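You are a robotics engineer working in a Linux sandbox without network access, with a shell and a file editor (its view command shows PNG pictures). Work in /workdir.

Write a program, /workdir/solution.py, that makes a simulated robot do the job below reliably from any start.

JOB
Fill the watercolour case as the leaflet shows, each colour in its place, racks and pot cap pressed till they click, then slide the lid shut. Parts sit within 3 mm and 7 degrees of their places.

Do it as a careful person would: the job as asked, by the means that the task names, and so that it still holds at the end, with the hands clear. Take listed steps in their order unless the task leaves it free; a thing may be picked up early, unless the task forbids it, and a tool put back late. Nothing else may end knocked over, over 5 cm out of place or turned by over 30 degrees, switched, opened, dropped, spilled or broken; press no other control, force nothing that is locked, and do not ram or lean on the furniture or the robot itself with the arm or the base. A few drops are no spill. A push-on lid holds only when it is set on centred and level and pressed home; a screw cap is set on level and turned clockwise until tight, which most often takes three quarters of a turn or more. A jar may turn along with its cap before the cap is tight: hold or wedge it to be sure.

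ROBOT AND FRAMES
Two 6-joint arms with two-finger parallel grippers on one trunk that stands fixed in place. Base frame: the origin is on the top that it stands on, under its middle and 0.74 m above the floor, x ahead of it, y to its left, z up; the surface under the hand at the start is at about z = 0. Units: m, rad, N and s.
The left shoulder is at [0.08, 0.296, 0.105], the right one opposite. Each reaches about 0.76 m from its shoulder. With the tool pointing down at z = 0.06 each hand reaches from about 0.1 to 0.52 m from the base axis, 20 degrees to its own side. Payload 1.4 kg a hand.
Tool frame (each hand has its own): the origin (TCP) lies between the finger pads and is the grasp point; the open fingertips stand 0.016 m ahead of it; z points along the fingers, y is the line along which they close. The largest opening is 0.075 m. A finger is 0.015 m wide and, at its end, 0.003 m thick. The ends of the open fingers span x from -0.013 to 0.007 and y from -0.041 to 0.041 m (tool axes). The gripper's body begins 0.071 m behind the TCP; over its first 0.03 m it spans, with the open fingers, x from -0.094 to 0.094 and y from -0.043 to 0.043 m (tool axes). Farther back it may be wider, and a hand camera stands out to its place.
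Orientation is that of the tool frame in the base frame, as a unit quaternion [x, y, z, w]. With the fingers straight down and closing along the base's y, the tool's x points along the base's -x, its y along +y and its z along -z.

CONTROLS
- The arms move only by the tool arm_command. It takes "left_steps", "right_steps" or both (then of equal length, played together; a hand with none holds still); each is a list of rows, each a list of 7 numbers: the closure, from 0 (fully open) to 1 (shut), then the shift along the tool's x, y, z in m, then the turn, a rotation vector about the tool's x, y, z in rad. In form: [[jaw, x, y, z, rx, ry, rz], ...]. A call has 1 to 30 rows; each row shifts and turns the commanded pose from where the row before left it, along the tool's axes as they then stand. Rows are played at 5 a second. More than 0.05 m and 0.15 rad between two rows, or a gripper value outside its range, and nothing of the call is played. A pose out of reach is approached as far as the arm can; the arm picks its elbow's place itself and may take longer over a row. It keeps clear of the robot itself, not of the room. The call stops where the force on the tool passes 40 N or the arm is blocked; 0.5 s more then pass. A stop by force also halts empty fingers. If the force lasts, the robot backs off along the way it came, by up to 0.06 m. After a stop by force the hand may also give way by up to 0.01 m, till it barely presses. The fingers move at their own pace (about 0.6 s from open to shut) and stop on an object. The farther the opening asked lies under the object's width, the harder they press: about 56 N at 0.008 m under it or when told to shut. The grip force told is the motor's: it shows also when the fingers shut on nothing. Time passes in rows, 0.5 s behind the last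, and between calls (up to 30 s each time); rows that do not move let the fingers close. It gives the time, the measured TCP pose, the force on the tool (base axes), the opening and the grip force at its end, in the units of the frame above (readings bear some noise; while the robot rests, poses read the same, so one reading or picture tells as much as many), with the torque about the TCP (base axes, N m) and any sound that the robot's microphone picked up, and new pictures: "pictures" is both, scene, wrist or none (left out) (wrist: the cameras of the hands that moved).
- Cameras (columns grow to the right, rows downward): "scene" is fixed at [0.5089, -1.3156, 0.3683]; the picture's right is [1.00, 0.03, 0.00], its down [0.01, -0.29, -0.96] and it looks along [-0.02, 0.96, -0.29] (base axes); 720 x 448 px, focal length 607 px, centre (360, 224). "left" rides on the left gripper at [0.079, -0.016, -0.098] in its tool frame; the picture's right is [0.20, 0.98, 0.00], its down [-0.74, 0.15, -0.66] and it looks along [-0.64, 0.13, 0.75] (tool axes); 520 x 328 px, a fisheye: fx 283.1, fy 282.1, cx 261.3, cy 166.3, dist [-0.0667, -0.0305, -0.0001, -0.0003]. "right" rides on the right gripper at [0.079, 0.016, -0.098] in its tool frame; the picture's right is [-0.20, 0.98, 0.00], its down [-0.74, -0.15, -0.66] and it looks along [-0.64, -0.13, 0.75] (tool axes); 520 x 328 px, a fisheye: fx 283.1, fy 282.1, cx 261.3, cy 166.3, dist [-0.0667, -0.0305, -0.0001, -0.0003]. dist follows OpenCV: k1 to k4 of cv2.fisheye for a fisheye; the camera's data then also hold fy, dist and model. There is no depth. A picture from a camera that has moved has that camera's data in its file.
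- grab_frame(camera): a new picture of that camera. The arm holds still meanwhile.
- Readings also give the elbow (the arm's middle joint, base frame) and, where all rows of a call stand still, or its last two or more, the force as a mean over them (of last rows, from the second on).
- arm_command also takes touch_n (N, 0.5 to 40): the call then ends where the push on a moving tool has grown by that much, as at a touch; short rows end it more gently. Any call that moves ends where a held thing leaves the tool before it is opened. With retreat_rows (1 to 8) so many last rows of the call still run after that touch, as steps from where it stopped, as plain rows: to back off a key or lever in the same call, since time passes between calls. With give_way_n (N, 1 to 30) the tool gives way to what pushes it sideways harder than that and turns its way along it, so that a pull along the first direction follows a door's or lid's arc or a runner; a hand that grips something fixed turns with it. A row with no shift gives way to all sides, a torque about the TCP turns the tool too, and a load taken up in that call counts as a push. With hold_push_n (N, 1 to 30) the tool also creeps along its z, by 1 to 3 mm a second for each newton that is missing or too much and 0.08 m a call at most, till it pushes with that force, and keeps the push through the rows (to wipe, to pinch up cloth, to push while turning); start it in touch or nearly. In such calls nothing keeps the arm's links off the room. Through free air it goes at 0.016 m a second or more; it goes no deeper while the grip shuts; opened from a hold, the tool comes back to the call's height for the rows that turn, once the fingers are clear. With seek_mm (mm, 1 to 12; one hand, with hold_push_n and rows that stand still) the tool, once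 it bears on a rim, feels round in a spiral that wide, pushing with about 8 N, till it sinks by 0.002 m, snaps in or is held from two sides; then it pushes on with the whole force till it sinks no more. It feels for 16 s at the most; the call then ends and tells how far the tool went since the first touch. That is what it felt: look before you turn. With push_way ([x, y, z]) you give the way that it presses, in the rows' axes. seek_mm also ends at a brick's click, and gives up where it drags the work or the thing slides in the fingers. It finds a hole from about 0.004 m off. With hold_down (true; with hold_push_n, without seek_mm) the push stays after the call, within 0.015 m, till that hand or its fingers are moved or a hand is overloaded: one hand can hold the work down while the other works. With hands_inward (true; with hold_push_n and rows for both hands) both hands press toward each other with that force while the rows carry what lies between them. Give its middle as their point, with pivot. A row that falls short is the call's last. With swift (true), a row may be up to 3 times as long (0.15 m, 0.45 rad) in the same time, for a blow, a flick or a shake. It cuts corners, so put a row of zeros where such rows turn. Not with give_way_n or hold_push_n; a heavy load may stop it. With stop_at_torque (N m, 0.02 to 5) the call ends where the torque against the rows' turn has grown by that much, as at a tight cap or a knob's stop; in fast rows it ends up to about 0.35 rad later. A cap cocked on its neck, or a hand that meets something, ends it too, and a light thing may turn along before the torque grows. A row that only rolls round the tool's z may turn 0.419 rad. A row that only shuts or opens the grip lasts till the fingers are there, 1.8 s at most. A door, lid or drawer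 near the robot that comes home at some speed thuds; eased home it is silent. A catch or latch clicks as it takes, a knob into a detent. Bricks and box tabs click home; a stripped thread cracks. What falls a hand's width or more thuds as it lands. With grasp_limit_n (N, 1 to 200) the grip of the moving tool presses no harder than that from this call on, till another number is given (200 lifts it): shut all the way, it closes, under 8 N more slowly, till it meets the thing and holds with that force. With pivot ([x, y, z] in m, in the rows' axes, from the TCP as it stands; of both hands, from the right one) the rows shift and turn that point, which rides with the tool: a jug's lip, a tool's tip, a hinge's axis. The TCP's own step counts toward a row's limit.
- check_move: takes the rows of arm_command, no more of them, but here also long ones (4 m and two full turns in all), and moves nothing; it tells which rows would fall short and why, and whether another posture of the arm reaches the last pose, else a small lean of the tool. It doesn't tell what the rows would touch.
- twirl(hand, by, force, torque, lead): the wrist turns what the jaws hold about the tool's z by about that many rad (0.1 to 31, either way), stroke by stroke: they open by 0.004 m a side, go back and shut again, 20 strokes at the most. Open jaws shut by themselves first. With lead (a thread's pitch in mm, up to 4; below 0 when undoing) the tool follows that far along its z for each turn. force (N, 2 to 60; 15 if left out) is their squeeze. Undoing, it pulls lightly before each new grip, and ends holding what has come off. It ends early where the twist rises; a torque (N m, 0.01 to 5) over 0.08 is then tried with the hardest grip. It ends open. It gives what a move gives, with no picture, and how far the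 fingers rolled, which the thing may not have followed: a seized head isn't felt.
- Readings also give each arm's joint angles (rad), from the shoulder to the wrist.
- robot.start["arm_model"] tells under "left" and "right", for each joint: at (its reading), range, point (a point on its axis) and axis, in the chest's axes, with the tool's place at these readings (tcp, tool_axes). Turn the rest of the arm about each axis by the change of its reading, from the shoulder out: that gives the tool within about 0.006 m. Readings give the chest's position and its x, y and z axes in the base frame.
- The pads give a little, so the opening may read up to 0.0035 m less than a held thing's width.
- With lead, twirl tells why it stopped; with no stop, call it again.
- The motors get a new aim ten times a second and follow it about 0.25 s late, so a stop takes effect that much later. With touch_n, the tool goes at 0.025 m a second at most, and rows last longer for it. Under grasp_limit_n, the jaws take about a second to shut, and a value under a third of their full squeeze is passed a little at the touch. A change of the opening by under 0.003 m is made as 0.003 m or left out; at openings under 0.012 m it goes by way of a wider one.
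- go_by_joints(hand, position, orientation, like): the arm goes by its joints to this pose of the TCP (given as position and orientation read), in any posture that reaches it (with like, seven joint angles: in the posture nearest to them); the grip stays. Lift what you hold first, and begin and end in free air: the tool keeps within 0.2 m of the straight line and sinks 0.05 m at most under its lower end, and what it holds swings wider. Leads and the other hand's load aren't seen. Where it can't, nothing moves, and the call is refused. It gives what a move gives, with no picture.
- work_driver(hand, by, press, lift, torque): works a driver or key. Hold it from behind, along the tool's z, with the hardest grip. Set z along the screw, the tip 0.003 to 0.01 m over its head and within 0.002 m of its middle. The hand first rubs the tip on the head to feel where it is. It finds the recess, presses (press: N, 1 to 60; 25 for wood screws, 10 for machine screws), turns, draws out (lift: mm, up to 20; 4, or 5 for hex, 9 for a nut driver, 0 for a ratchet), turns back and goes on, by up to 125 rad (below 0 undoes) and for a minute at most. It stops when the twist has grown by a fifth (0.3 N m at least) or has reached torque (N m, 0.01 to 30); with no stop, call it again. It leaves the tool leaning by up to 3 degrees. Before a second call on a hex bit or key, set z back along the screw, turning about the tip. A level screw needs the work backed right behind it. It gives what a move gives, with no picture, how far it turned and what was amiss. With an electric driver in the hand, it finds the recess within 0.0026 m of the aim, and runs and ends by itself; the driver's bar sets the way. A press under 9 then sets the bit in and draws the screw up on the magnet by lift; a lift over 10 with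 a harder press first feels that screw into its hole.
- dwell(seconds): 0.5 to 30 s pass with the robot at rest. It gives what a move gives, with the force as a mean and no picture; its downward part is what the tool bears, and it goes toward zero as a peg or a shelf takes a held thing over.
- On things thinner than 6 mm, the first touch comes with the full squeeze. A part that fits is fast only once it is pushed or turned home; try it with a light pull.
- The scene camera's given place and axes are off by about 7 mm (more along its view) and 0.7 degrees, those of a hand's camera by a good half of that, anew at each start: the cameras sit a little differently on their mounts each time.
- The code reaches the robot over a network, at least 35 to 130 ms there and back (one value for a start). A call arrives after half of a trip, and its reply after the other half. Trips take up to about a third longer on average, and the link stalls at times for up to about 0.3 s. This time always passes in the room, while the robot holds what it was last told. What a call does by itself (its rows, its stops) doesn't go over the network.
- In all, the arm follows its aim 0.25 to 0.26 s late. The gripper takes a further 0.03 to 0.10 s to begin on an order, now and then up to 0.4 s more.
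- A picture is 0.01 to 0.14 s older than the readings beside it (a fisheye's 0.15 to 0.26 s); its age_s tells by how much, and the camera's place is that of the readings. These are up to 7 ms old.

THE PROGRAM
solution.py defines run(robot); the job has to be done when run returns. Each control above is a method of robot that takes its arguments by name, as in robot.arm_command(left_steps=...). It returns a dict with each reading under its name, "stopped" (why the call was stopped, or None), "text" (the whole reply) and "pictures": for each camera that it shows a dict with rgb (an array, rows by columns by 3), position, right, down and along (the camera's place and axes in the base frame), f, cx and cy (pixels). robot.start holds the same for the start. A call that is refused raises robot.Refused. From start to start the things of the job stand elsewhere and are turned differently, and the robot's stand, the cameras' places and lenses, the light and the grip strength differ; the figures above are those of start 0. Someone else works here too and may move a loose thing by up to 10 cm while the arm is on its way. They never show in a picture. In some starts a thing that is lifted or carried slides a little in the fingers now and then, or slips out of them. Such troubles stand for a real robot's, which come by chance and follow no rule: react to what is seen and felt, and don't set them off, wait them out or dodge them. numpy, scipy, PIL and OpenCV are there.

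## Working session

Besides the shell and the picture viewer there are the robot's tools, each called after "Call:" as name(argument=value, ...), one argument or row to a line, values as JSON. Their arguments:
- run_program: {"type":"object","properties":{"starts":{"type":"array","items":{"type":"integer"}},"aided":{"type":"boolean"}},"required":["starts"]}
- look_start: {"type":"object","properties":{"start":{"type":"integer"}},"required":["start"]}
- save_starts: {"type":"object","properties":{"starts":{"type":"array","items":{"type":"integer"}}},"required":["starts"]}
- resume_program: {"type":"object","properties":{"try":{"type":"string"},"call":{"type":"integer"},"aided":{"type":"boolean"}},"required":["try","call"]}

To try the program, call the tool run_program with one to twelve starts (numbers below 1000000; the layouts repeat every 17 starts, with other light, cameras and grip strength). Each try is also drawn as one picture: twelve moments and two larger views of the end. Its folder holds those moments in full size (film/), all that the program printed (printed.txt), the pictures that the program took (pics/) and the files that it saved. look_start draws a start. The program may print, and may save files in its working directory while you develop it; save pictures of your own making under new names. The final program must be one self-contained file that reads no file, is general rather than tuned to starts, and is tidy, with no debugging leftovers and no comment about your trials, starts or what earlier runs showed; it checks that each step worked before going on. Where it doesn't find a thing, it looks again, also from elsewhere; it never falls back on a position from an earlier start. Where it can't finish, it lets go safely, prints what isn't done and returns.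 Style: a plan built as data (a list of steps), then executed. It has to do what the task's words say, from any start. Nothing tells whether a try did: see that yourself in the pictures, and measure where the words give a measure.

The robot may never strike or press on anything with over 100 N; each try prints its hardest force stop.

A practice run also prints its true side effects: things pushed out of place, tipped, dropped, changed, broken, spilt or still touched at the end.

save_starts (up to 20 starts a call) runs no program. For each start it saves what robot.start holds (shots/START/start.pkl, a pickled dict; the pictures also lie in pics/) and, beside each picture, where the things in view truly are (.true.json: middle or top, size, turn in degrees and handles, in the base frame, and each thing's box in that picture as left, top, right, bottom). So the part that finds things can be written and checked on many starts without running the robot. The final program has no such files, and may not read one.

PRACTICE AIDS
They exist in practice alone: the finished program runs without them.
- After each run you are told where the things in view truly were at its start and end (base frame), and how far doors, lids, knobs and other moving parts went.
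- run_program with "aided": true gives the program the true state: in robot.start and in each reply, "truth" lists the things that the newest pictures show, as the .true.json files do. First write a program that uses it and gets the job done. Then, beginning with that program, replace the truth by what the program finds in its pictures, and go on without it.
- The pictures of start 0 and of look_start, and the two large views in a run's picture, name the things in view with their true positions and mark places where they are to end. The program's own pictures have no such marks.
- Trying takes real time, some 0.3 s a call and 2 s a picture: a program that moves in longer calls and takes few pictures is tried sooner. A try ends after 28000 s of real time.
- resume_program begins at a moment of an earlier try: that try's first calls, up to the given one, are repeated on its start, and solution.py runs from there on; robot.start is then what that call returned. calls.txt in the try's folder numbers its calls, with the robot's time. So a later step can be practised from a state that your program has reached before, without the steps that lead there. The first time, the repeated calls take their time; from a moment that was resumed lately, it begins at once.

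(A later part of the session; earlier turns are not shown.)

```bash
cd /workdir && tail -n +9 runs/045*/notes.txt | sed 's/  */ /g'; cat runs/045*/printed.txt
```

```text
452 [115.5 64.4 -2.5] (0, 1.5, -1.2) [117.9 68.0 -0.3 | -0.0 -0.2 7.6] T(248.9 17.1 51.0 y7 t1) [-1.6 -1.8 3.3] None
453 [115.5 67.4 -0.5] (0, 1.5, -1) [117.9 69.9 0.0 | 0.1 -0.1 2.7] T(243.9 6.9 50.0 y3 t1) [-2.5 -4.3 -1.3] None
454 [112.5 67.4 -0.5] (0, 1, -0.5) [116.7 69.8 0.1 | 0.2 -0.3 -0.5] T(239.1 0.7 51.0 y-1 t1) [-1.7 -3.5 -1.8] None
455 [106.5 67.4 -0.5] (0, 1, -0.5) [109.9 69.3 -0.4 | -0.2 -0.1 -1.5] T(230.5 -2.1 50.0 y-2 t1) [-0.3 -4.4 -2.4] None
456 [80. 68.3 0.1] (0, 0, 0) [81.5 68.4 1.5 | 0.0 0.3 -0.2] T(204.6 -0.5 51.0 y0 t1) [-1.3 -3.3 -2.9] None
457 [30. 68.3 0.1] (0, 0, 0) [33.6 68.9 1.6 | 0.1 -0.2 -0.1] T(156.5 -0.5 52.0 y0 t1) [-1.9 -4.9 -2.5] None
458 [-20. 68.3 0.1] (0, 0, 0) [-15.5 69.3 1.8 | 0.0 -0.5 -0.0] T(106.3 0.1 53.0 y0 t0) [-3.4 -6.5 -2.2] None
462 case score 0.59 n 270 [-0.9 -3.0 2.7 | 0.3 0.4 0.4]
462 spot lid None ['0.92'] [-0.9 -3.1 -1.9 | 0.5 -0.1 0.0]
462 CHECKPOINT half
464 spot lid None ['0.91'] [3.8 2.0 2.5 | 0.2 -0.2 -0.3]
466 0.0134
467 [-60. 73.1 3.3] (0, 0, 0) [-45.0 73.4 -1.0 | -0.0 -2.1 -0.3] T(79.6 0.6 53.0 y0 t0) [ -1.8 -11.1 2.1] None
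468 [-100. 73.1 3.3] (0, 0, 0) [-56.0 73.5 -15.0 | -0.8 -7.7 -0.3] T(66.3 0.8 53.0 y0 t0) [ -3.3 -19. 6.1] None
469 [-112. 73.1 3.3] (0, 0, 0) [-58.2 72.3 -18.9 | -1.2 -9.3 -0.1] T(63.1 1.2 53.0 y0 t0) [ -4.7 -21.8 9.2] None
470 [-118. 73.1 3.3] (0, 0, 0) [-58.4 72.1 -21.3 | -1.4 -10.3 -0.2] T(62.2 0.9 53.0 y0 t0) [ -4.1 -22.5 9.5] None
471 [-124. 73.1 3.3] (0, 0, 0) [-58.9 72.1 -24.0 | -1.5 -11.4 -0.2] T(61.2 0.7 53.0 y0 t0) [ -5. -22.9 10.4] None
472 [-130. 73.1 3.3] (0, 0, 0) [-59.8 71.9 -26.3 | -1.5 -12.5 -0.2] T(59.0 1.3 53.0 y0 t0) [ -5.3 -25.1 10.8] None
473 [-126. 73.1 3.3] (-2, 0, 0) [-59.1 71.7 -27.3 | -1.5 -12.6 -0.2] T(59.0 1.3 52.0 y0 t0) [ 1. -13. 17.8] None
473 [[0.253, 0.219, 0.026]]
File "solution.py", line 2247, in to | arm.glide(*(case @ at(*s) @ inv(arm.hold) for s in stations), point=nose, forces=push @ case[:3, :3].T, **k) | File "solution.py", line 952, in glide | self.follow(path, pace, **options) | File "solution.py", line 940, in follow | self.play(aims, pace, still, **options) | File "solution.py", line 928, in play | raise Trouble(f"the {self.name} arm was stopped: {self.stopped or 'it fell short'}") | <run_path>.Trouble: the right arm was stopped: it fell short | 
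```

```bash
cd /workdir && cat > x19.py <<'E'
RESUME = ('045', 'half')
def experiment(w):
    global QUIET
    QUIET = True
    room = w.room; L, arm = room.arms
    lid = pick(w, 'lid'); case = room.case.T
    grasp = across((0, 0, 12), (0, 0, 1), 14, (-40,), rot_z(np.pi))[0]
    arm.glide(hover(lid.T @ grasp.T), still=2)
    room.settled = lambda kind, T, grow=0: T
    w.spot(lid, room.look(arm), 0.004)
    arm.glide(hover(lid.T @ grasp.T, 0.012), lid.T @ grasp.T, still=2)
    arm.grip(0, grasp_limit_n=56); note(arm.gap)
    start = arm.tool
    f = 2
    for k in range(22):
        x = (apply(inv(case), apply(arm.tool, PAD)) - apply(inv(case), apply(start, PAD)))[0]
        goal = pose(case[:3, 0] * (x - 0.008)) @ start
        arm.glide(goal, forces=[-f * case[:3, 0]], pace=0.005, still=2)
        moved = (apply(inv(case), apply(arm.tool, PAD)) - apply(inv(case), apply(start, PAD)))
        note(f, moved / MM, between(start, arm.tool)[3:] / DEG, arm.force, truth('lid'), [t['centre'] for t in arm.reply['truth'] if 'case' in t['name']], arm.reply.get('heard'))
        if x - moved[0] < 0.004: f += 1.5
        if f > 15: break
    arm.push(0 * UP, still=1); arm.grip(0.03)
    w.draw_back(arm)
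    w.go(arm, room.case.T @ shift(0.13, 0, 0.08) @ rot_z(np.pi) @ rot_y(-20 * DEG) @ DOWN)
    w.go(arm, room.case.T @ shift(0.15, 0, 0.08) @ rot_y(20 * DEG) @ DOWN)
E
./build.sh dev.py x19.py
```

```text
(no output)
```

Call:
resume_program(
  try="045_start9",
  call=462,
  aided=true,
)

```text
start 9: the program ran to its end; ended at 947 s after 27 calls; force stops 0; side effects: none; picture: runs/046_start9/film.png
truly, at the start (base frame, m): watercolour case middle [0.352, 0.247, 0.026], turned 31.0 degrees; paint pan middle [0.197, 0.564, 0.012], turned -104.0 degrees; paint pan middle [0.349, 0.553, 0.013], turned 13.0 degrees; paint pan middle [0.203, 0.408, 0.013], turned 91.0 degrees; paint pan middle [0.376, 0.617, 0.013], turned -70.0 degrees; paint pan middle [0.272, 0.468, 0.013], turned -49.0 degrees; paint pan middle [0.508, 0.417, 0.013], turned -50.0 degrees; paint pan middle [0.204, 0.655, 0.013], turned -19.0 degrees; paint pan middle [0.453, 0.657, 0.013], turned -177.0 degrees; paint pan middle [0.132, 0.432, 0.007], turned -85.0 degrees; paint pan middle [0.407, 0.492, 0.013], turned -74.0 degrees; mixing well middle [0.254, -0.013, 0.015], turned 78.0 degrees; mixing well middle [0.117, -0.051, 0.009], turned 151.0 degrees; rinsing pot middle [0.131, -0.177, 0.012], turned 52.0 degrees; travel brush middle [0.307, -0.071, 0.018], turned -90.0 degrees; sliding lid middle [0.433, -0.031, 0.025], turned 89.0 degrees
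truly, at the end (base frame, m): watercolour case middle [0.256, 0.22, 0.026], turned -102.0 degrees; paint pan middle [0.299, 0.304, 0.021], turned 78.0 degrees; paint pan middle [0.294, 0.28, 0.021], turned -102.0 degrees; paint pan middle [0.289, 0.256, 0.021], turned -102.0 degrees; paint pan middle [0.285, 0.233, 0.021], turned 78.0 degrees; paint pan middle [0.28, 0.209, 0.021], turned 78.0 degrees; paint pan middle [0.239, 0.267, 0.021], turned 78.0 degrees; paint pan middle [0.234, 0.243, 0.021], turned 78.0 degrees; paint pan middle [0.229, 0.219, 0.021], turned 79.0 degrees; mixing well middle [0.213, 0.164, 0.021], turned -21.0 degrees; mixing well middle [0.206, 0.126, 0.021], turned 34.0 degrees; rinsing pot middle [0.266, 0.134, 0.024], turned -36.0 degrees; travel brush middle [0.263, 0.257, 0.031], turned -102.0 degrees; sliding lid middle [0.247, 0.174, 0.053], turned 78.0 degrees; pan rack middle [0.239, 0.267, 0.015], turned 78.0 degrees; pan rack middle [0.29, 0.256, 0.015], turned -102.0 degrees
File "solution.py", line 2257, in experiment | w.go(arm, room.case.T @ shift(0.15, 0, 0.08) @ rot_y(20 * DEG) @ DOWN) | File "solution.py", line 1898, in go | self.room.travel(arm, inverse(arm.root, tool), still=2) | File "solution.py", line 1367, in travel | arm.follow(self.route(arm, goal), **options) | File "solution.py", line 1364, in route | raise Trouble(f"the {arm.name} arm has no free way") | <run_path>.Trouble: the right arm has no free way |
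```

```bash
cd /workdir && cat runs/046*/notes.txt | sed 's/  */ /g'; cat runs/046*/printed.txt
```

```text
464 spot lid None ['0.92'] [3.6 2.2 2.4 | 0.2 -0.2 -0.3]
466 0.0134
467 2 [-8. -0.7 0.4] [0.3 0. 0.1] [-0.7 -5.1 0. ] T(99.2 -0.4 53.0 y0 t0) [[0.251, 0.219, 0.026]] None
468 2 [-17.6 -0. 1. ] [ 0.7 -0.1 0.2] [-1.1 -5.9 -0.7] T(90.0 -0.3 53.0 y0 t0) [[0.251, 0.219, 0.026]] None
469 2 [-23.8 0.8 0.7] [ 0.3 -0.1 0.1] [-0.4 -7.6 0.3] T(83.7 0.4 53.0 y0 t0) [[0.251, 0.219, 0.026]] None
470 2 [-25.8 0.9 1.8] [-0.2 0.1 0.2] [ -1.7 -10.6 -0.4] T(82.6 1.2 53.0 y0 t0) [[0.251, 0.219, 0.026]] None
471 3.5 [-30.1 1.1 1.7] [-0.3 0.2 0.2] [ -1.9 -12.9 1.3] T(78.4 1.3 53.0 y0 t0) [[0.251, 0.219, 0.026]] None
472 3.5 [-32.6 1.5 1.2] [-0.5 0.2 0.1] [ -1.9 -12.7 1.1] T(75.5 0.7 53.0 y0 t0) [[0.252, 0.219, 0.026]] None
473 5.0 [-34.8 1.3 1.4] [-0.5 0.1 0.2] [ -1.9 -15.6 0.5] T(73.3 1.3 53.0 y0 t0) [[0.252, 0.219, 0.026]] None
474 6.5 [-37.5 1.5 1.8] [-0.4 0.1 0.1] [ -2.2 -15.9 1. ] T(71.4 0.9 53.0 y0 t0) [[0.252, 0.219, 0.026]] None
475 8.0 [-38.8 1.2 1.7] [-0.4 0.1 0.1] [ -1.2 -17.8 2.6] T(70.2 1.6 53.0 y0 t0) [[0.252, 0.219, 0.026]] None
476 9.5 [-43.5 1.8 2.2] [-0.1 0. 0.1] [ -2.2 -18.2 1. ] T(66.3 0.8 53.0 y0 t0) [[0.253, 0.219, 0.026]] None
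477 9.5 [-46.2 2.2 2.1] [ 0. -0.1 0.1] [ -1.9 -17.4 1.4] T(63.3 0.2 53.0 y0 t0) [[0.254, 0.219, 0.026]] None
478 11.0 [-50.6 2.9 2.3] [ 0.1 -0.3 0.1] [ -2.1 -18.7 -0.5] T(60.0 1.5 53.0 y0 t0) [[0.254, 0.22, 0.026]] None
479 11.0 [-54.7 3.1 2.2] [ 0.1 -0.4 0.2] [ -3.2 -19.7 0.1] T(57.1 0.9 53.0 y0 t0) [[0.255, 0.22, 0.026]] None
480 11.0 [-56.9 3.5 2.1] [ 0. -0.3 0.1] [ -1.8 -19.1 0.3] T(53.9 1.2 53.0 y0 t0) [[0.255, 0.22, 0.026]] None
481 12.5 [-61.5 3.7 2.4] [ 0.1 -0.4 0.2] [ -2.9 -20.9 0.1] T(49.8 1.4 53.0 y0 t0) [[0.255, 0.22, 0.026]] None
482 12.5 [-64. 3.8 2.3] [ 0. -0.4 0.1] [ -2.2 -22.6 1.1] T(47.8 1.0 53.0 y0 t0) [[0.256, 0.22, 0.026]] None
483 14.0 [-67.5 3.8 3. ] [ 0.1 -0.3 0.1] [ -2.7 -23.4 -0.1] T(44.7 1.3 53.0 y0 t0) [[0.256, 0.22, 0.026]] None
File "solution.py", line 2257, in experiment | w.go(arm, room.case.T @ shift(0.15, 0, 0.08) @ rot_y(20 * DEG) @ DOWN) | File "solution.py", line 1898, in go | self.room.travel(arm, inverse(arm.root, tool), still=2) | File "solution.py", line 1367, in travel | arm.follow(self.route(arm, goal), **options) | File "solution.py", line 1364, in route | raise Trouble(f"the {arm.name} arm has no free way") | <run_path>.Trouble: the right arm has no free way | 
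```

```bash
cd /workdir && python - <<'E'
import pickle,glob
L=pickle.load(open(glob.glob('/workdir/runs/046*/log.pkl')[0],'rb'))['log']
for c,n,k,r in L:
    if c in (464,467,469,471,475,479,483,487): print(c,r['left_position'],r['left_contact_force'],r['left_joint angles'])
E
```

```text
Traceback (most recent call last):
  File "<stdin>", line 4, in <module>
KeyError: 'left_position'
```

```bash
cd /workdir && python - <<'E'
import pickle,glob
L=pickle.load(open(glob.glob('/workdir/runs/046*/log.pkl')[0],'rb'))['log']
for c,n,k,r in L:
    if c in (465,467,469,471,475,479,483,487) and 'left_position' in r: print(c,r['left_position'],r['left_contact_force'],r['left_joint angles'])
E
```

```text
465 [0.1964, 0.1364, 0.0883] [0.4, 0.1, 0.5] [1.564, -0.958, 0.0, 2.869, 0.59, 2.733, 1.62]
467 [0.1965, 0.1365, 0.0883] [-0.9, -0.5, 1.5] [1.564, -0.958, 0.0, 2.869, 0.59, 2.733, 1.62]
469 [0.1984, 0.1403, 0.0887] [-2.0, 3.0, 1.4] [1.564, -0.958, 0.0, 2.869, 0.602, 2.754, 1.611]
471 [0.201, 0.145, 0.0898] [-3.6, 4.9, 1.6] [1.562, -0.958, 0.0, 2.871, 0.618, 2.779, 1.606]
475 [0.2039, 0.1506, 0.0901] [-6.7, 6.5, 3.2] [1.56, -0.958, 0.0, 2.871, 0.639, 2.803, 1.597]
479 [0.2099, 0.1623, 0.0919] [-4.1, 8.7, 4.0] [1.552, -0.958, 0.0, 2.873, 0.677, 2.854, 1.583]
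483 [0.2141, 0.1717, 0.0938] [-2.9, 10.8, 3.4] [1.543, -0.958, 0.0, 2.875, 0.71, 2.896, 1.573]
```

View /workdir/runs/046_start9/film.png

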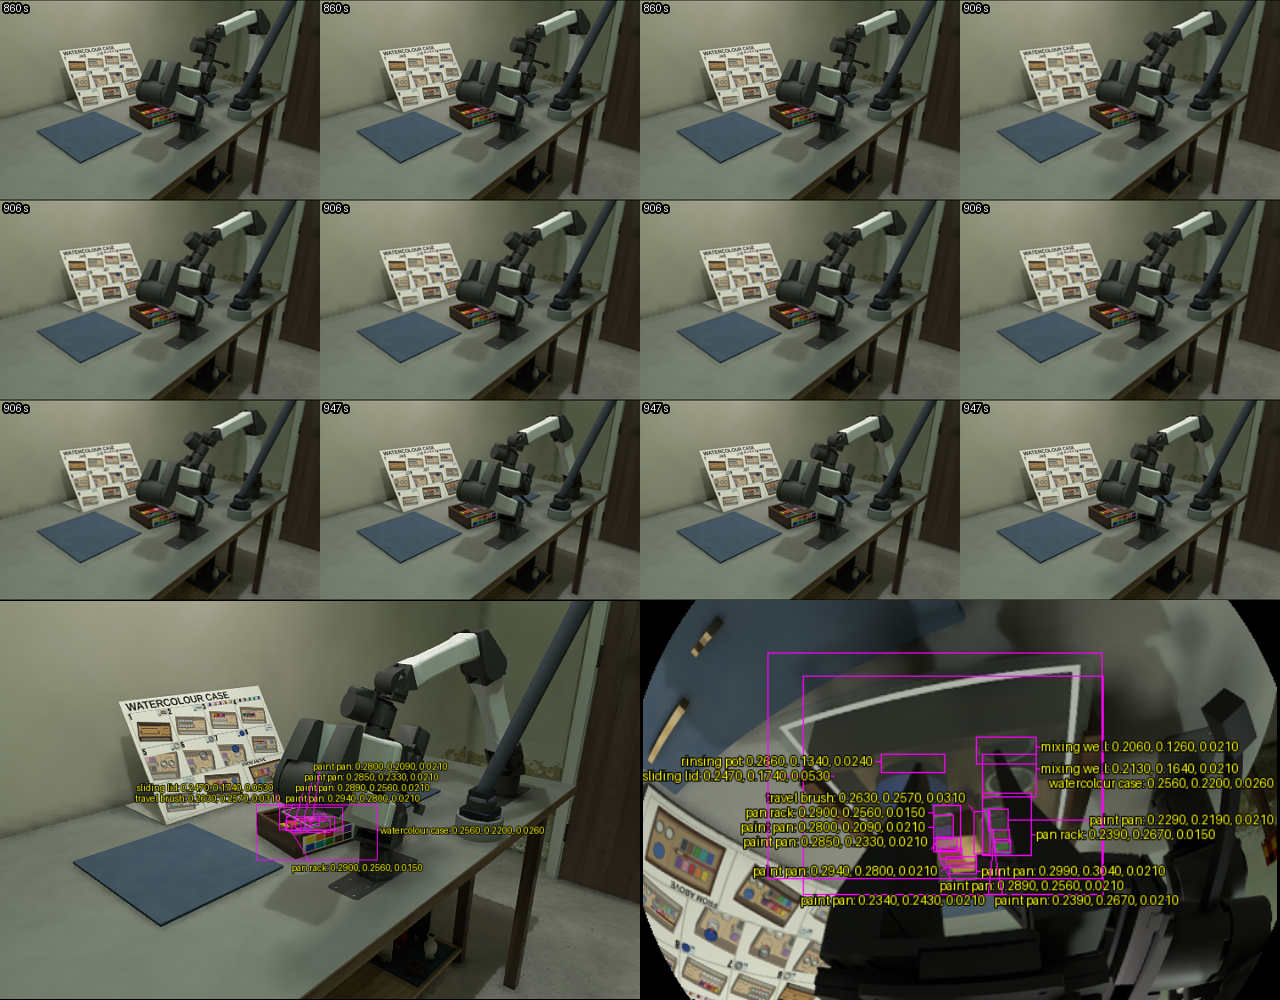

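```bash
cd /workdir && python - <<'E'
s=open('x19.py').read()
s=s.replace("    lid = pick","    arm.glide(shift(0, -0.08, 0.03) @ arm.tool); room.travel(L, room.parked(L))\n    lid = pick").replace("f = 2\n","f = 1\n").replace("f > 15","f > 9")
s=s.replace("    w.go(arm, room.case.T @ shift(0.15, 0, 0.08) @ rot_y(20 * DEG) @ DOWN)\n","    checkpoint(w, 'shut')\n")
open('x19.py','w').write(s)
E
./build.sh dev.py x19.py
```

```text
(no output)
```

Call:
resume_program(
  try="045_start9",
  call=462,
  aided=true,
)

```text
start 9: the program ran to its end; ended at 962 s after 35 calls; force stops 0; side effects: none; picture: runs/047_start9/film.png
truly, at the start (base frame, m): watercolour case middle [0.352, 0.247, 0.026], turned 31.0 degrees; paint pan middle [0.197, 0.564, 0.012], turned -104.0 degrees; paint pan middle [0.349, 0.553, 0.013], turned 13.0 degrees; paint pan middle [0.203, 0.408, 0.013], turned 91.0 degrees; paint pan middle [0.376, 0.617, 0.013], turned -70.0 degrees; paint pan middle [0.272, 0.468, 0.013], turned -49.0 degrees; paint pan middle [0.508, 0.417, 0.013], turned -50.0 degrees; paint pan middle [0.204, 0.655, 0.013], turned -19.0 degrees; paint pan middle [0.453, 0.657, 0.013], turned -177.0 degrees; paint pan middle [0.132, 0.432, 0.007], turned -85.0 degrees; paint pan middle [0.407, 0.492, 0.013], turned -74.0 degrees; mixing well middle [0.254, -0.013, 0.015], turned 78.0 degrees; mixing well middle [0.117, -0.051, 0.009], turned 151.0 degrees; rinsing pot middle [0.131, -0.177, 0.012], turned 52.0 degrees; travel brush middle [0.307, -0.071, 0.018], turned -90.0 degrees; sliding lid middle [0.433, -0.031, 0.025], turned 89.0 degrees
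truly, at the end (base frame, m): watercolour case middle [0.259, 0.264, 0.026], turned -102.0 degrees; paint pan middle [0.303, 0.347, 0.021], turned 78.0 degrees; paint pan middle [0.298, 0.323, 0.021], turned -102.0 degrees; paint pan middle [0.293, 0.299, 0.021], turned -102.0 degrees; paint pan middle [0.288, 0.276, 0.021], turned 78.0 degrees; paint pan middle [0.283, 0.252, 0.021], turned 78.0 degrees; mixing well middle [0.216, 0.207, 0.021], turned -21.0 degrees; rinsing pot middle [0.269, 0.176, 0.024], turned -36.0 degrees; travel brush middle [0.267, 0.301, 0.031], turned -102.0 degrees; sliding lid middle [0.258, 0.26, 0.053], turned 78.0 degrees; pan rack middle [0.243, 0.31, 0.015], turned 78.0 degrees; pan rack middle [0.294, 0.299, 0.015], turned -102.0 degrees; pot cap middle [0.269, 0.176, 0.035], turned 0.0 degrees; parts board middle [0.355, -0.07, 0.01], turned -90.0 degrees; parts board middle [0.356, 0.533, 0.003], turned -91.0 degrees; leaflet middle [0.635, 0.23, 0.133], turned -90.0 degrees
File "solution.py", line 2215, in run | experiment(w) | File "solution.py", line 2258, in experiment | checkpoint(w, 'shut') | File "solution.py", line 2198, in checkpoint | dump((SPY.count, w), f'ck_{name}.pkl'); note('CHECKPOINT', name) | File "solution.py", line 2192, in dump | with open(path, 'wb') as f: P(f).dump(obj) | AttributeError: Can't get local object 'experiment.<locals>.<lambda>' |
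```

```bash
cd /workdir && cat runs/047*/notes.txt | sed 's/  */ /g'; cat runs/047*/printed.txt
```

```text
467 spot lid None ['0.90'] [4.0 1.9 2.5 | 0.2 -0.3 -0.2]
469 0.0134
470 1 [-8.6 -0.2 0.4] [ 0.3 -0.1 0. ] [-1.3 -4.5 -0.4] T(99.2 -0.4 53.0 y0 t0) [[0.251, 0.219, 0.026]] None
471 1 [-17.8 -0.2 0.7] [ 0.3 -0.1 -0. ] [-1.6 -3.9 -1.1] T(90.0 -0.3 53.0 y0 t0) [[0.251, 0.219, 0.026]] None
472 1 [-26.3 -0.1 0.8] [ 0.3 -0.2 0.1] [-0.6 -5.1 -1. ] T(80.8 -0.2 53.0 y0 t0) [[0.251, 0.219, 0.026]] None
473 1 [-34.8 0.2 0.7] [ 0.3 -0.3 -0. ] [-1.3 -5.8 -0.9] T(72.6 0.1 53.0 y0 t0) [[0.251, 0.219, 0.026]] None
474 1 [-42.2 0.1 0.8] [ 0.4 -0.2 0. ] [-1.6 -5.4 -0.8] T(65.5 -0.4 53.0 y0 t0) [[0.251, 0.219, 0.026]] None
475 1 [-50.7 0.5 0.7] [ 0.4 -0.2 -0. ] [-0.9 -6.1 -0.6] T(56.3 -0.3 53.0 y0 t0) [[0.251, 0.219, 0.026]] None
476 1 [-58.6 0.4 0.7] [ 0.4 -0.2 0.1] [-0.9 -5.5 -0.6] T(49.0 0.2 53.0 y0 t0) [[0.251, 0.219, 0.026]] None
477 1 [-67.1 0.5 0.9] [ 0.4 -0.3 -0.1] [-0.5 -5.7 -0.8] T(39.8 0.3 53.0 y0 t0) [[0.251, 0.219, 0.026]] None
478 1 [-74.4 0.5 0.7] [ 0.4 -0.2 -0. ] [-1.7 -6.7 -0.1] T(32.8 -0.2 53.0 y0 t0) [[0.251, 0.219, 0.026]] None
479 1 [-81.6 0.8 0.6] [ 0.4 -0.3 -0.1] [ 0.7 -6.3 -0.3] T(25.5 0.3 53.0 y0 t0) [[0.251, 0.219, 0.026]] None
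480 1 [-87.1 0.8 0.7] [ 0.4 -0.3 -0.1] [-1. -7.4 -0.2] T(19.4 0.0 53.0 y0 t0) [[0.251, 0.219, 0.026]] None
481 1 [-95. 0.5 0.7] [ 0.5 -0.2 -0. ] [-0.5 -7.2 -1.3] T(11.2 0.3 53.0 y0 t0) [[0.251, 0.219, 0.026]] None
482 1 [-102.6 0.5 0.9] [ 0.5 -0.3 0.1] [-1.3 -6.9 -0.9] T(4.1 -0.1 53.0 y0 t0) [[0.251, 0.219, 0.026]] None
483 1 [-104.2 0.5 1.5] [-0.6 -0.1 0.1] [ -2.4 -10.4 1. ] T(3.1 -0.4 53.0 y0 t0) [[0.251, 0.22, 0.026]] None
484 2.5 [-108.8 -0.5 1.2] [-0.3 0.1 -0.1] [ -2. -10.6 -0.4] T(3.4 -1.3 53.0 y0 t0) [[0.252, 0.224, 0.026]] None
485 2.5 [-111.8 -0.4 1. ] [-0.5 0.2 -0. ] [ -2.5 -10.8 -0.5] T(3.4 -1.3 53.0 y0 t0) [[0.253, 0.228, 0.026]] None
486 4.0 [-117.8 -0.7 2.1] [-0. 0.1 -0.1] [ -1.5 -11.2 0. ] T(4.3 -1.1 53.0 y0 t0) [[0.254, 0.234, 0.026]] None
487 4.0 [-123.6 -0.9 1.9] [-0. -0. 0.] [ -3.7 -11.5 -1.3] T(4.3 -1.1 53.0 y0 t0) [[0.255, 0.24, 0.026]] None
488 4.0 [-129.5 -1. 2. ] [0.1 0. 0.1] [ -2.7 -12.1 -0.7] T(3.4 -1.3 53.0 y0 t0) [[0.256, 0.245, 0.026]] None
489 4.0 [-137.2 -0.4 2.1] [ 0.1 -0. 0.1] [ -3.3 -11. -0.9] T(3.4 -1.3 53.0 y0 t0) [[0.258, 0.253, 0.026]] None
490 4.0 [-143. -0.5 2.2] [0.2 0. 0.1] [ -3.5 -11.2 -0.4] T(3.4 -1.3 53.0 y0 t0) [[0.259, 0.259, 0.026]] None
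491 4.0 [-147.3 -0.9 1.7] [-0.3 0.2 0.1] [ -1.9 -12.9 -1.3] T(4.1 -0.1 53.0 y0 t0) [[0.259, 0.264, 0.026]] None
File "solution.py", line 2215, in run | experiment(w) | File "solution.py", line 2258, in experiment | checkpoint(w, 'shut') | File "solution.py", line 2198, in checkpoint | dump((SPY.count, w), f'ck_{name}.pkl'); note('CHECKPOINT', name) | File "solution.py", line 2192, in dump | with open(path, 'wb') as f: P(f).dump(obj) | AttributeError: Can't get local object 'experiment.<locals>.<lambda>' | 
```

```bash
cd /workdir && python - <<'E'
s=open('x19.py').read()
a=s.index("    f = 1\n"); b=s.index("    arm.push(0 * UP")
s=s[:a]+'''    goal = pose(case[:3, 0] * -0.104) @ start
    arm.glide(goal, forces=[-1 * case[:3, 0]], pace=0.01, still=2)
    for f, d in ((2, 0), (5, 6), (9, 14), (13, 22), (17, 28)):
        arm.glide(goal, forces=[-f * case[:3, 0] - d * UP], pace=0.01, still=2)
        note(f, between(start, arm.tool), arm.force, truth('lid'), [t['centre'] for t in arm.reply['truth'] if 'case' in t['name']], arm.reply.get('heard'))
'''+s[b:].replace("    checkpoint(w, 'shut')","    w.go(arm, room.case.T @ shift(0.02, 0, 0.1) @ rot_z(np.pi) @ rot_y(-40 * DEG) @ DOWN); del room.settled; checkpoint(w, 'shut')")
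open('x19.py','w').write(s)
E
./build.sh dev.py x19.py; python - <<'E'
import json,glob
for f in glob.glob('/workdir/start0/pics/*scene*true.json')+glob.glob('/workdir/shots/0/pics/*scene*true.json'):
    d=json.load(open(f)); print(f, type(d), (list(d.keys()) if isinstance(d,dict) else {k for t in d for k in t}))
    for t in (d if isinstance(d,list) else d.get('things',[])):
        if 'lid' in t['name']: print(t)
E
```

```text
/workdir/shots/0/pics/000_scene.true.json <class 'dict'> ['time_s', 'things']
{'name': 'sliding lid', 'centre': [0.698, -0.462, 0.025], 'size': [0.247, 0.137, 0.021], 'yaw': -45.0, 'tilt': 0, 'foot_top_z': [0.014, 0.035], 'box': [405, 261, 587, 331]}
```

Call:
resume_program(
  try="045_start9",
  call=462,
  aided=true,
)

```text
start 9: the program ran to its end; ended at 944 s after 21 calls; force stops 0; side effects: none; picture: runs/048_start9/film.png
truly, at the start (base frame, m): watercolour case middle [0.352, 0.247, 0.026], turned 31.0 degrees; paint pan middle [0.197, 0.564, 0.012], turned -104.0 degrees; paint pan middle [0.349, 0.553, 0.013], turned 13.0 degrees; paint pan middle [0.203, 0.408, 0.013], turned 91.0 degrees; paint pan middle [0.376, 0.617, 0.013], turned -70.0 degrees; paint pan middle [0.272, 0.468, 0.013], turned -49.0 degrees; paint pan middle [0.508, 0.417, 0.013], turned -50.0 degrees; paint pan middle [0.204, 0.655, 0.013], turned -19.0 degrees; paint pan middle [0.453, 0.657, 0.013], turned -177.0 degrees; paint pan middle [0.132, 0.432, 0.007], turned -85.0 degrees; paint pan middle [0.407, 0.492, 0.013], turned -74.0 degrees; mixing well middle [0.254, -0.013, 0.015], turned 78.0 degrees; mixing well middle [0.117, -0.051, 0.009], turned 151.0 degrees; rinsing pot middle [0.131, -0.177, 0.012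], turned 52.0 degrees; travel brush middle [0.307, -0.071, 0.018], turned -90.0 degrees; sliding lid middle [0.433, -0.031, 0.025], turned 89.0 degrees
truly, at the end (base frame, m): watercolour case middle [0.251, 0.22, 0.026], turned -102.0 degrees; paint pan middle [0.295, 0.303, 0.021], turned 78.0 degrees; paint pan middle [0.29, 0.279, 0.021], turned -102.0 degrees; paint pan middle [0.285, 0.255, 0.021], turned -102.0 degrees; paint pan middle [0.28, 0.232, 0.021], turned 78.0 degrees; paint pan middle [0.275, 0.209, 0.021], turned 78.0 degrees; paint pan middle [0.244, 0.313, 0.021], turned 78.0 degrees; paint pan middle [0.239, 0.29, 0.021], turned -102.0 degrees; paint pan middle [0.234, 0.266, 0.021], turned 78.0 degrees; paint pan middle [0.229, 0.242, 0.021], turned 78.0 degrees; paint pan middle [0.225, 0.219, 0.021], turned 79.0 degrees; mixing well middle [0.209, 0.163, 0.021], turned -21.0 degrees; mixing well middle [0.201, 0.126, 0.021], turned 34.0 degrees; rinsing pot middle [0.261, 0.133, 0.024], turned -36.0 degrees; travel brush middle [0.259, 0.257, 0.031], turned -102.0 degrees; sliding lid middle [0.25, 0.216, 0.053], turned 78.0 degrees
```

```bash
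cd /workdir && cat runs/048*/notes.txt | sed 's/  */ /g'; cat runs/048*/printed.txt; python vw.py 048 -s 1 -c 2 -n
```

```text
467 spot lid None ['0.89'] [3.9 1.7 2.7 | 0.2 -0.3 -0.3]
469 0.0134
471 2 [15.6 101.8 1.8 | 0.1 -0.1 0.3] [-2.6 -9.4 -1.2] T(3.1 -0.4 53.0 y0 t0) [[0.251, 0.219, 0.026]] None
472 5 [15.5 101.7 -0.1 | -0.1 -0.1 0.2] [ -1.7 -13.2 5.9] T(3.1 -0.4 53.0 y0 t0) [[0.251, 0.219, 0.026]] None
473 9 [15.3 101.8 -1.8 | -0.4 0.0 0.2] [ -2.7 -14.9 15.4] T(3.1 -0.4 53.0 y0 t0) [[0.251, 0.219, 0.026]] None
474 13 [14.4 100.8 -3.0 | -0.6 0.1 0.3] [ 1.4 -6.6 19.7] T(4.1 -0.1 53.0 y0 t0) [[0.251, 0.22, 0.026]] None
475 17 [13.6 100.6 -9.6 | -1.2 0.3 0.4] [ -2.2 -18.4 26.7] T(4.1 -0.1 52.0 y0 t0) [[0.251, 0.22, 0.026]] None
483 CHECKPOINT shut
[467, 479, 481, 483]
```

View /workdir/pics/a.png

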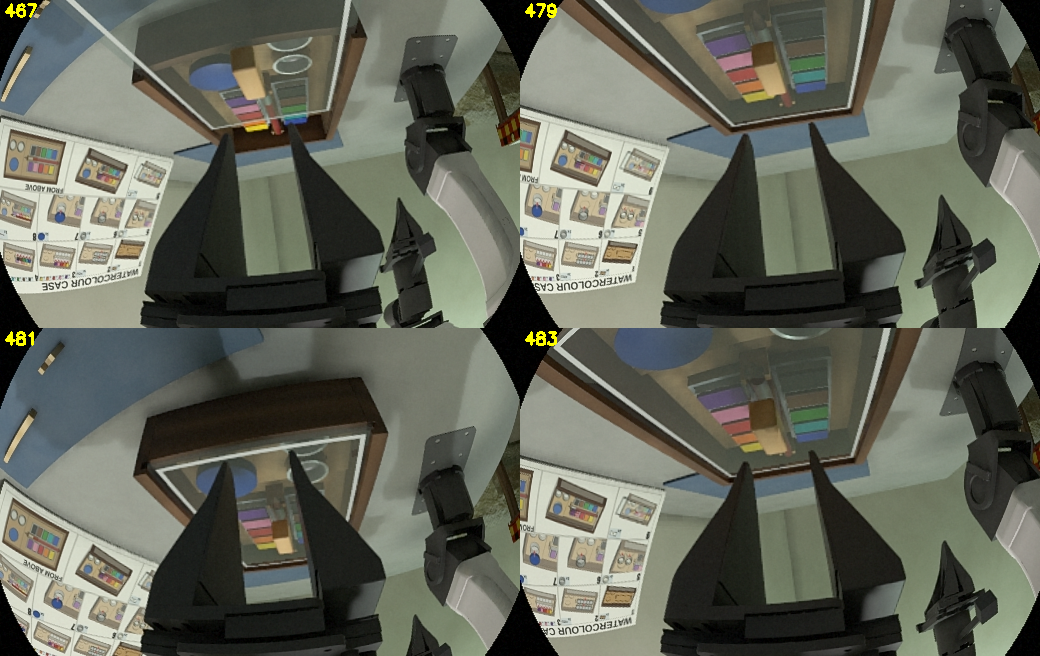

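```bash
cd /workdir
cat t19.py t24.py x13.py; sed -n 1,60p dbg.py
```

```text
from dbg2 import *
KN={k.name:k for k in KINDS}
def getroom(s):
    bench,leaf,boards,case,parts,errs=pickle.load(open(f'room{s}.pkl','rb'));st=pickle.load(open(f'shots/{s}/start.pkl','rb'))
    arms=[Arm(Stub(st),n) for n in('left','right')];room=Room(arms,bench);room.leaflet,room.leaflet_doubt=leaf,(.005,.005)
    room.boards=[Landmark(b,None,None) for b in boards];room.case=Landmark(case,None,None);room.parts=[Part(KN[k],T,colour=c) for k,T,c in parts]
    for a,e in zip(arms,errs): a.errors=e;a.motor=PARKED+(a.motor[0],0,0,0,0,0)
    return room,[a for a in arms if a.errors.any()]
ROW=list(PAINTS)
def seats(room):
    out=[];ps=lambda n:[p for p in room.parts if p.kind.name==n]
    out+=[(p,shift(*(MM*np.array((*r,11))))) for p,r in zip(ps('rack'),RACK_SEATS)]
    un=[c for c in ROW if not any(p.colour==c for p in room.parts)]
    for p in ps('pan'): p.colour=p.colour or un.pop()
    out+=[([p for p in ps('pan') if p.colour==c][0],shift(*(MM*np.array((-41.7+24*(i%5-2),26 if i<5 else -26,13))))) for i,c in enumerate(ROW)]
    out+=[(p,shift(*(MM*np.array((*r,12.4))))) for p,r in zip(ps('well'),WELL_SEATS)]
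    out+=[(ps('pot')[0],shift(.083,.0278,.0124)),(ps('cap')[0],shift(.083,.0278,.0294)),(ps('brush')[0],shift(-.0413,0,.033)),(ps('lid')[0],shift(.004,0,.042))]
    return out
if __name__=='__main__':
  for s in map(int,sys.argv[1:]):
    room,arms=getroom(s);txt='';t0=time.time()
    for p,seat in seats(room):
        T=room.case.T@seat;chain='';r=min(norm(p.middle[:2]-a.root[:2]) for a in arms)
        for k in range(4):
            m=first_move(room,arms,p,T,[q for q in room.parts if q.seat is not None and q.kind.name in('rack','pot')])
            if m is None: chain+='X';break
            tl=[np.arccos(-(P@m.grasp.T)[2,2])/DEG for P in(m.start,m.end)]
            chain+=m.arm.name[0]+'%d>%d'%tuple(np.round(tl))+('' if m.last else '(%.1f)'%m.cost);p.T=m.end
            if m.last: break
        p.T,p.seat=T,seat
        if 'X' in chain or len(chain)>22 or r<.13: txt+=' %s@%.2f:%s'%(p.colour or p.kind.name,r,chain)
    print(s,'%.0fs'%(time.time()-t0),txt)
from t19 import *
ims=[]
for s in map(int,sys.argv[1:]):
    room,arms=getroom(s);im=np.full((600,640,3),255,np.uint8);B=inv(room.bench)
    def px(p): p=apply(B,p);return np.int32(np.c_[320-p[...,1]*520,110-p[...,0]*640*520/640])
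    def box(T,lo,hi,col): cv2.polylines(im,[px(apply(T,MM*np.array([[lo[0],lo[1],0],[hi[0],lo[1],0],[hi[0],hi[1],0],[lo[0],hi[1],0]])))],True,col,1)
    for T,lo,hi in room.furniture(): box(T,lo,hi,(120,60,0))
    box(room.case.T,(128,-68),(375,68),(0,160,0));box(room.leaflet,(0,-211),(146,211),(0,0,0))
    for p in room.parts:
        if p.kind.round: cv2.circle(im,tuple(px(p.middle[None])[0]),int(p.kind.half[0]*520),(255,0,0) if p.kind.name=='cap' else (0,0,200),1)
        else:
            for lo,hi in p.kind.boxes: box(p.T,lo,hi,(0,0,200))
    for a in room.arms:
        c=tuple(px(a.root[None])[0]);box(pose(a.root),(-39,-103),(39,103),(0,0,0))
        if a in arms: cv2.circle(im,c,260,(200,200,200),1);cv2.circle(im,c,int(.66*520),(200,200,200),1)
    cv2.circle(im,tuple(px(np.zeros((1,3)))[0]),28,(0,0,0),-1);cv2.putText(im,str(s),(5,60),0,.7,(0,0,0),2);ims.append(im[30:480])
sheet(ims,3)
RESUME = ('032', 's14')
def tr(name):
    L = [e[3]['truth'] for e in SPY.log if e[3].get('truth')]
    return [(np.round(np.array(t['centre']) / MM).tolist(), t['yaw'], t['tilt']) for t in L[-1] if name in t['name']]
def drag(w, arm, part, point, way, depth, name):
    room = w.room
    arm.opening = 0
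    yaw = np.arctan2(*(point - arm.root)[1::-1])
    T = pose(point) @ rot_z(yaw) @ DOWN @ shift(z=-0.016)
    w.go(arm, hover(T)); note(name, tr(name), tr('board'))
    arm.glide(shift(z=-depth) @ T, pace=0.008, still=2); note('touch', between(T, arm.tool), arm.force)
    arm.glide(pose(way - depth * UP) @ T, pace=0.008, still=2); note('moved', between(T, arm.tool), arm.force, tr(name), tr('board'))
    arm.glide(hover(arm.tool), still=2); room.look(arm); note('end', tr(name))
    part.T = pose(way) @ part.T
def experiment(w):
    global QUIET
    QUIET = True
    room = w.room; arm = w.arms[1]
    cap, lid, pot = pick(w, 'cap'), pick(w, 'lid'), pick(w, 'pot')
    drag(w, arm, cap, apply(cap.T, (0, 0, 0.009)), np.array([-0.02, 0.03, 0]), 0.004, 'cap')
    drag(w, arm, cap, apply(cap.T, (0, 0, 0.009)), np.array([0.02, -0.03, 0]), 0.010, 'cap')
    along = lid.T[:3, 0] * np.sign(lid.T[:3, 0] @ (arm.root - lid.middle))
    drag(w, arm, lid, apply(lid.T, (0, 0, 0.0044)) + 0.06 * along, 0.03 * along, 0.006, 'lid')
    drag(w, arm, lid, apply(lid.T, (0, 0, 0.0044)) + 0.04 * along, -0.03 * along, 0.014, 'lid')
from lib import *
import pickle,glob,sys,time
np.set_printoptions(precision=4,suppress=True,linewidth=170)
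def canvas(v,sc=1,gam=0.7): return cv2.resize((255*(v.rgb[:,:,::-1]/255.)**gam).astype(np.uint8),None,fx=sc,fy=sc,interpolation=cv2.INTER_CUBIC if sc>=1 else cv2.INTER_AREA)
def overlay(im,v,wire_of,T,sc=1,col=(0,255,0)):
    w=wire_of(apply(inv(T),v.eye),T[2,:3]);P=apply(T,w[:,:3])
    for u,r in np.round((v.project(P)+.5)*sc-.5).astype(int):
        if 0<=u<im.shape[1]-1 and 0<=r<im.shape[0]-1: im[r:r+(2 if sc>=2 else 1),u:u+(2 if sc>=2 else 1)]=col
    return im
def sheet(ims,cols,out='pics/a.png'):
    h=max(i.shape[0] for i in ims);w=max(i.shape[1] for i in ims)
    ims=[cv2.copyMakeBorder(i,0,h-i.shape[0],0,w-i.shape[1],0) for i in ims]
    while len(ims)%cols: ims.append(ims[0]*0)
    cv2.imwrite(out,np.vstack([np.hstack(ims[i:i+cols]) for i in range(0,len(ims),cols)]))
def fmt(T): return '(%.1f %.1f %.1f y%.1f t%.1f)'%(*(T[:3,3]*1000),yaw_of(T)/DEG,tilt_of(T)/DEG)

class Stub:
    def __init__(s,start): s.start=start
def dataset(path):
    D=pickle.load(open(path if '/' in str(path) else f'runs/009_start{path}/survey.pkl','rb'))
    arms={n:Arm(Stub(D['start']),n) for n in('left','right')};views=[];truth={}
    for e in D['log']:
        v=View(e['pic']);a=arms[e['arm']];v.arm,v.motor,v.way,v.gap=a,e['motor'],e['way'],e['gap'];a.locate(v)
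        v.blocked=v.off_lens|v.cover([apply(v.tool,h) for h in finger_hulls(v.gap)],4);views.append(v)
        for t in e['truth'] or []: truth[(t['name'],*np.round(t['centre'],2))]=t
    for t in D['start'].get('truth',[]): truth[(t['name'],*np.round(t['centre'],2))]=t
    for a in arms.values():
        vs=[v for v in views if v.arm is a]
        if vs:
            g=grey_gain(np.vstack([v.rgb for v in vs]),np.vstack([~v.blocked for v in vs]))
            for v in vs: v.balance(g)
    return D,arms,views,list(truth.values())
def bundle(groups,make,P,names,reaches=(5,3,3,2,2,2),prior=3.,start=2):
    """groups: dicts T0,T,spread,items=[(view,blocked,paint,extra)] sharing one pose. make(P,extra)->wire_of. Refines P[names] (mm)."""
    P=dict(P);n_=len(names)
    for it,reach in enumerate(reaches):
        H=np.eye(n_)/prior**2;g=np.zeros(n_);sq=[];sc=[];keep=[]
        for G in groups:
            T=G.setdefault('T',G['T0']);spread=G['spread']
            A=np.diag(1/np.square(spread)) if np.ndim(spread)==1 else np.linalg.inv(spread)
            a=-A@between(G['T0'],T);B=np.zeros((6,n_))
            for v,blocked,paint,extra in G['items']:
                e=apply(inv(T),v.eye);w=make(P,extra)(e,T[2,:3]);pts=apply(T,w[:,:3]);px=v.project(pts)
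                bl=v.blocked if blocked is None else blocked
                sl=np.stack([v.project(pts+1e-5*k)-px for k in np.eye(3)],2)/1e-5
                t=unit(np.einsum('nij,nj->ni',sl,w[:,3:6]@T[:3,:3].T));n=t[:,::-1]*(1,-1);ac=np.einsum('ni,nij->nj',n,sl)
                J=np.c_[ac,np.cross(pts-T[:3,3],ac)];K=[]
                for nm in names:
                    w2=make({**P,nm:P[nm]+1e-4},extra)(e,T[2,:3])
                    K.append((ac*(apply(T,w2[:,:3])-pts)).sum(1)/1e-4 if len(w2)==len(w) else 0*J[:,0])
                K=np.array(K).T;sees=v.sees(px,bl)
                if sees.sum()<4: continue
                o,s=edge_strength(v,px,n,w[:,6],reach+1,bl,paint);s=s*np.exp(-.5*(o/(reach/2.))**2);b=s.argmax(1);r=np.arange(len(b));W=s[r,b]*sees/.5**2;o=o[r,b]
                A=A+J.T@(J*W[:,None]);B+=J.T@(K*W[:,None]);a+=J.T@(W*o);H+=K.T@(K*W[:,None]);g+=K.T@(W*o);sq.append((W@o**2,W.sum()));sc.append(W.sum()*.25/sees.sum())
            H-=B.T@np.linalg.solve(A,B);g-=B.T@np.linalg.solve(A,a);keep.append((G,A,B,a))
        d=np.linalg.solve(H,g)*(it>=start)
        for nm,x in zip(names,d): P[nm]+=x
        for G,A,B,a in keep: G['T']=nudge(G['T'],np.linalg.solve(A,a-B@d))
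    print('rms px %.2f score %.2f n %d'%(np.sqrt(np.sum(sq,0)[0]/np.sum(sq,0)[1]),np.mean(sc),len(sc)),' '.join('%s=%.2f(%.2f)'%(n,P[n],s) for n,s in zip(names,np.sqrt(np.diag(np.linalg.inv(H))))))
    return P
```

```bash
cd /workdir && python t24.py 0 1 3 4 5 6 10 12 15 && cp pics/a.png pics/b.png && (python t19.py 0 1 2 3 4 5 6 7 8 > o1 & python t19.py 9 10 11 12 13 14 15 16 > o2; wait; cat o1 o2)
```

```text
0 21s  yellow@0.13:r8>8 teal@0.10:r7>8
1 26s  purple@0.12:r1>0 brown@0.08:X lid@0.71:X
2 20s  purple@0.12:l0>0 brown@0.15:l0>0(7.3)r52>37(5.7)r0>0 pot@0.11:r1>0
3 26s  red@0.10:r8>8 teal@0.11:X brush@0.62:X lid@0.75:X
4 28s  purple@0.12:r16>23(3.6)r0>0 lid@0.68:X
5 25s  purple@0.12:X brown@0.09:r15>15(3.5)r0>0 lid@0.66:X
6 28s  yellow@0.10:r15>15(5.6)r15>15 cap@0.73:X brush@0.63:X lid@0.68:X
7 53s  well@0.12:r23>23(4.6)r0>0
8 31s 
9 12s 
10 19s  teal@0.11:r19>30(4.5)r0>0 brown@0.08:X cap@0.71:X lid@0.75:X
11 22s 
12 18s  red@0.08:X lid@0.68:X
13 40s  blue@0.52:l23>23(8.0)r52>37(5.9)l0>0 black@0.42:l0>0(6.9)l45>45(5.2)l0>0
14 13s 
15 29s  purple@0.08:r16>15(3.7)r0>0 cap@0.64:X lid@0.76:X
16 22s  yellow@0.12:r0>0(3.2)r0>0 red@0.11:r22>23(3.9)r0>0 well@0.75:X cap@0.67:X lid@0.67:X
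```

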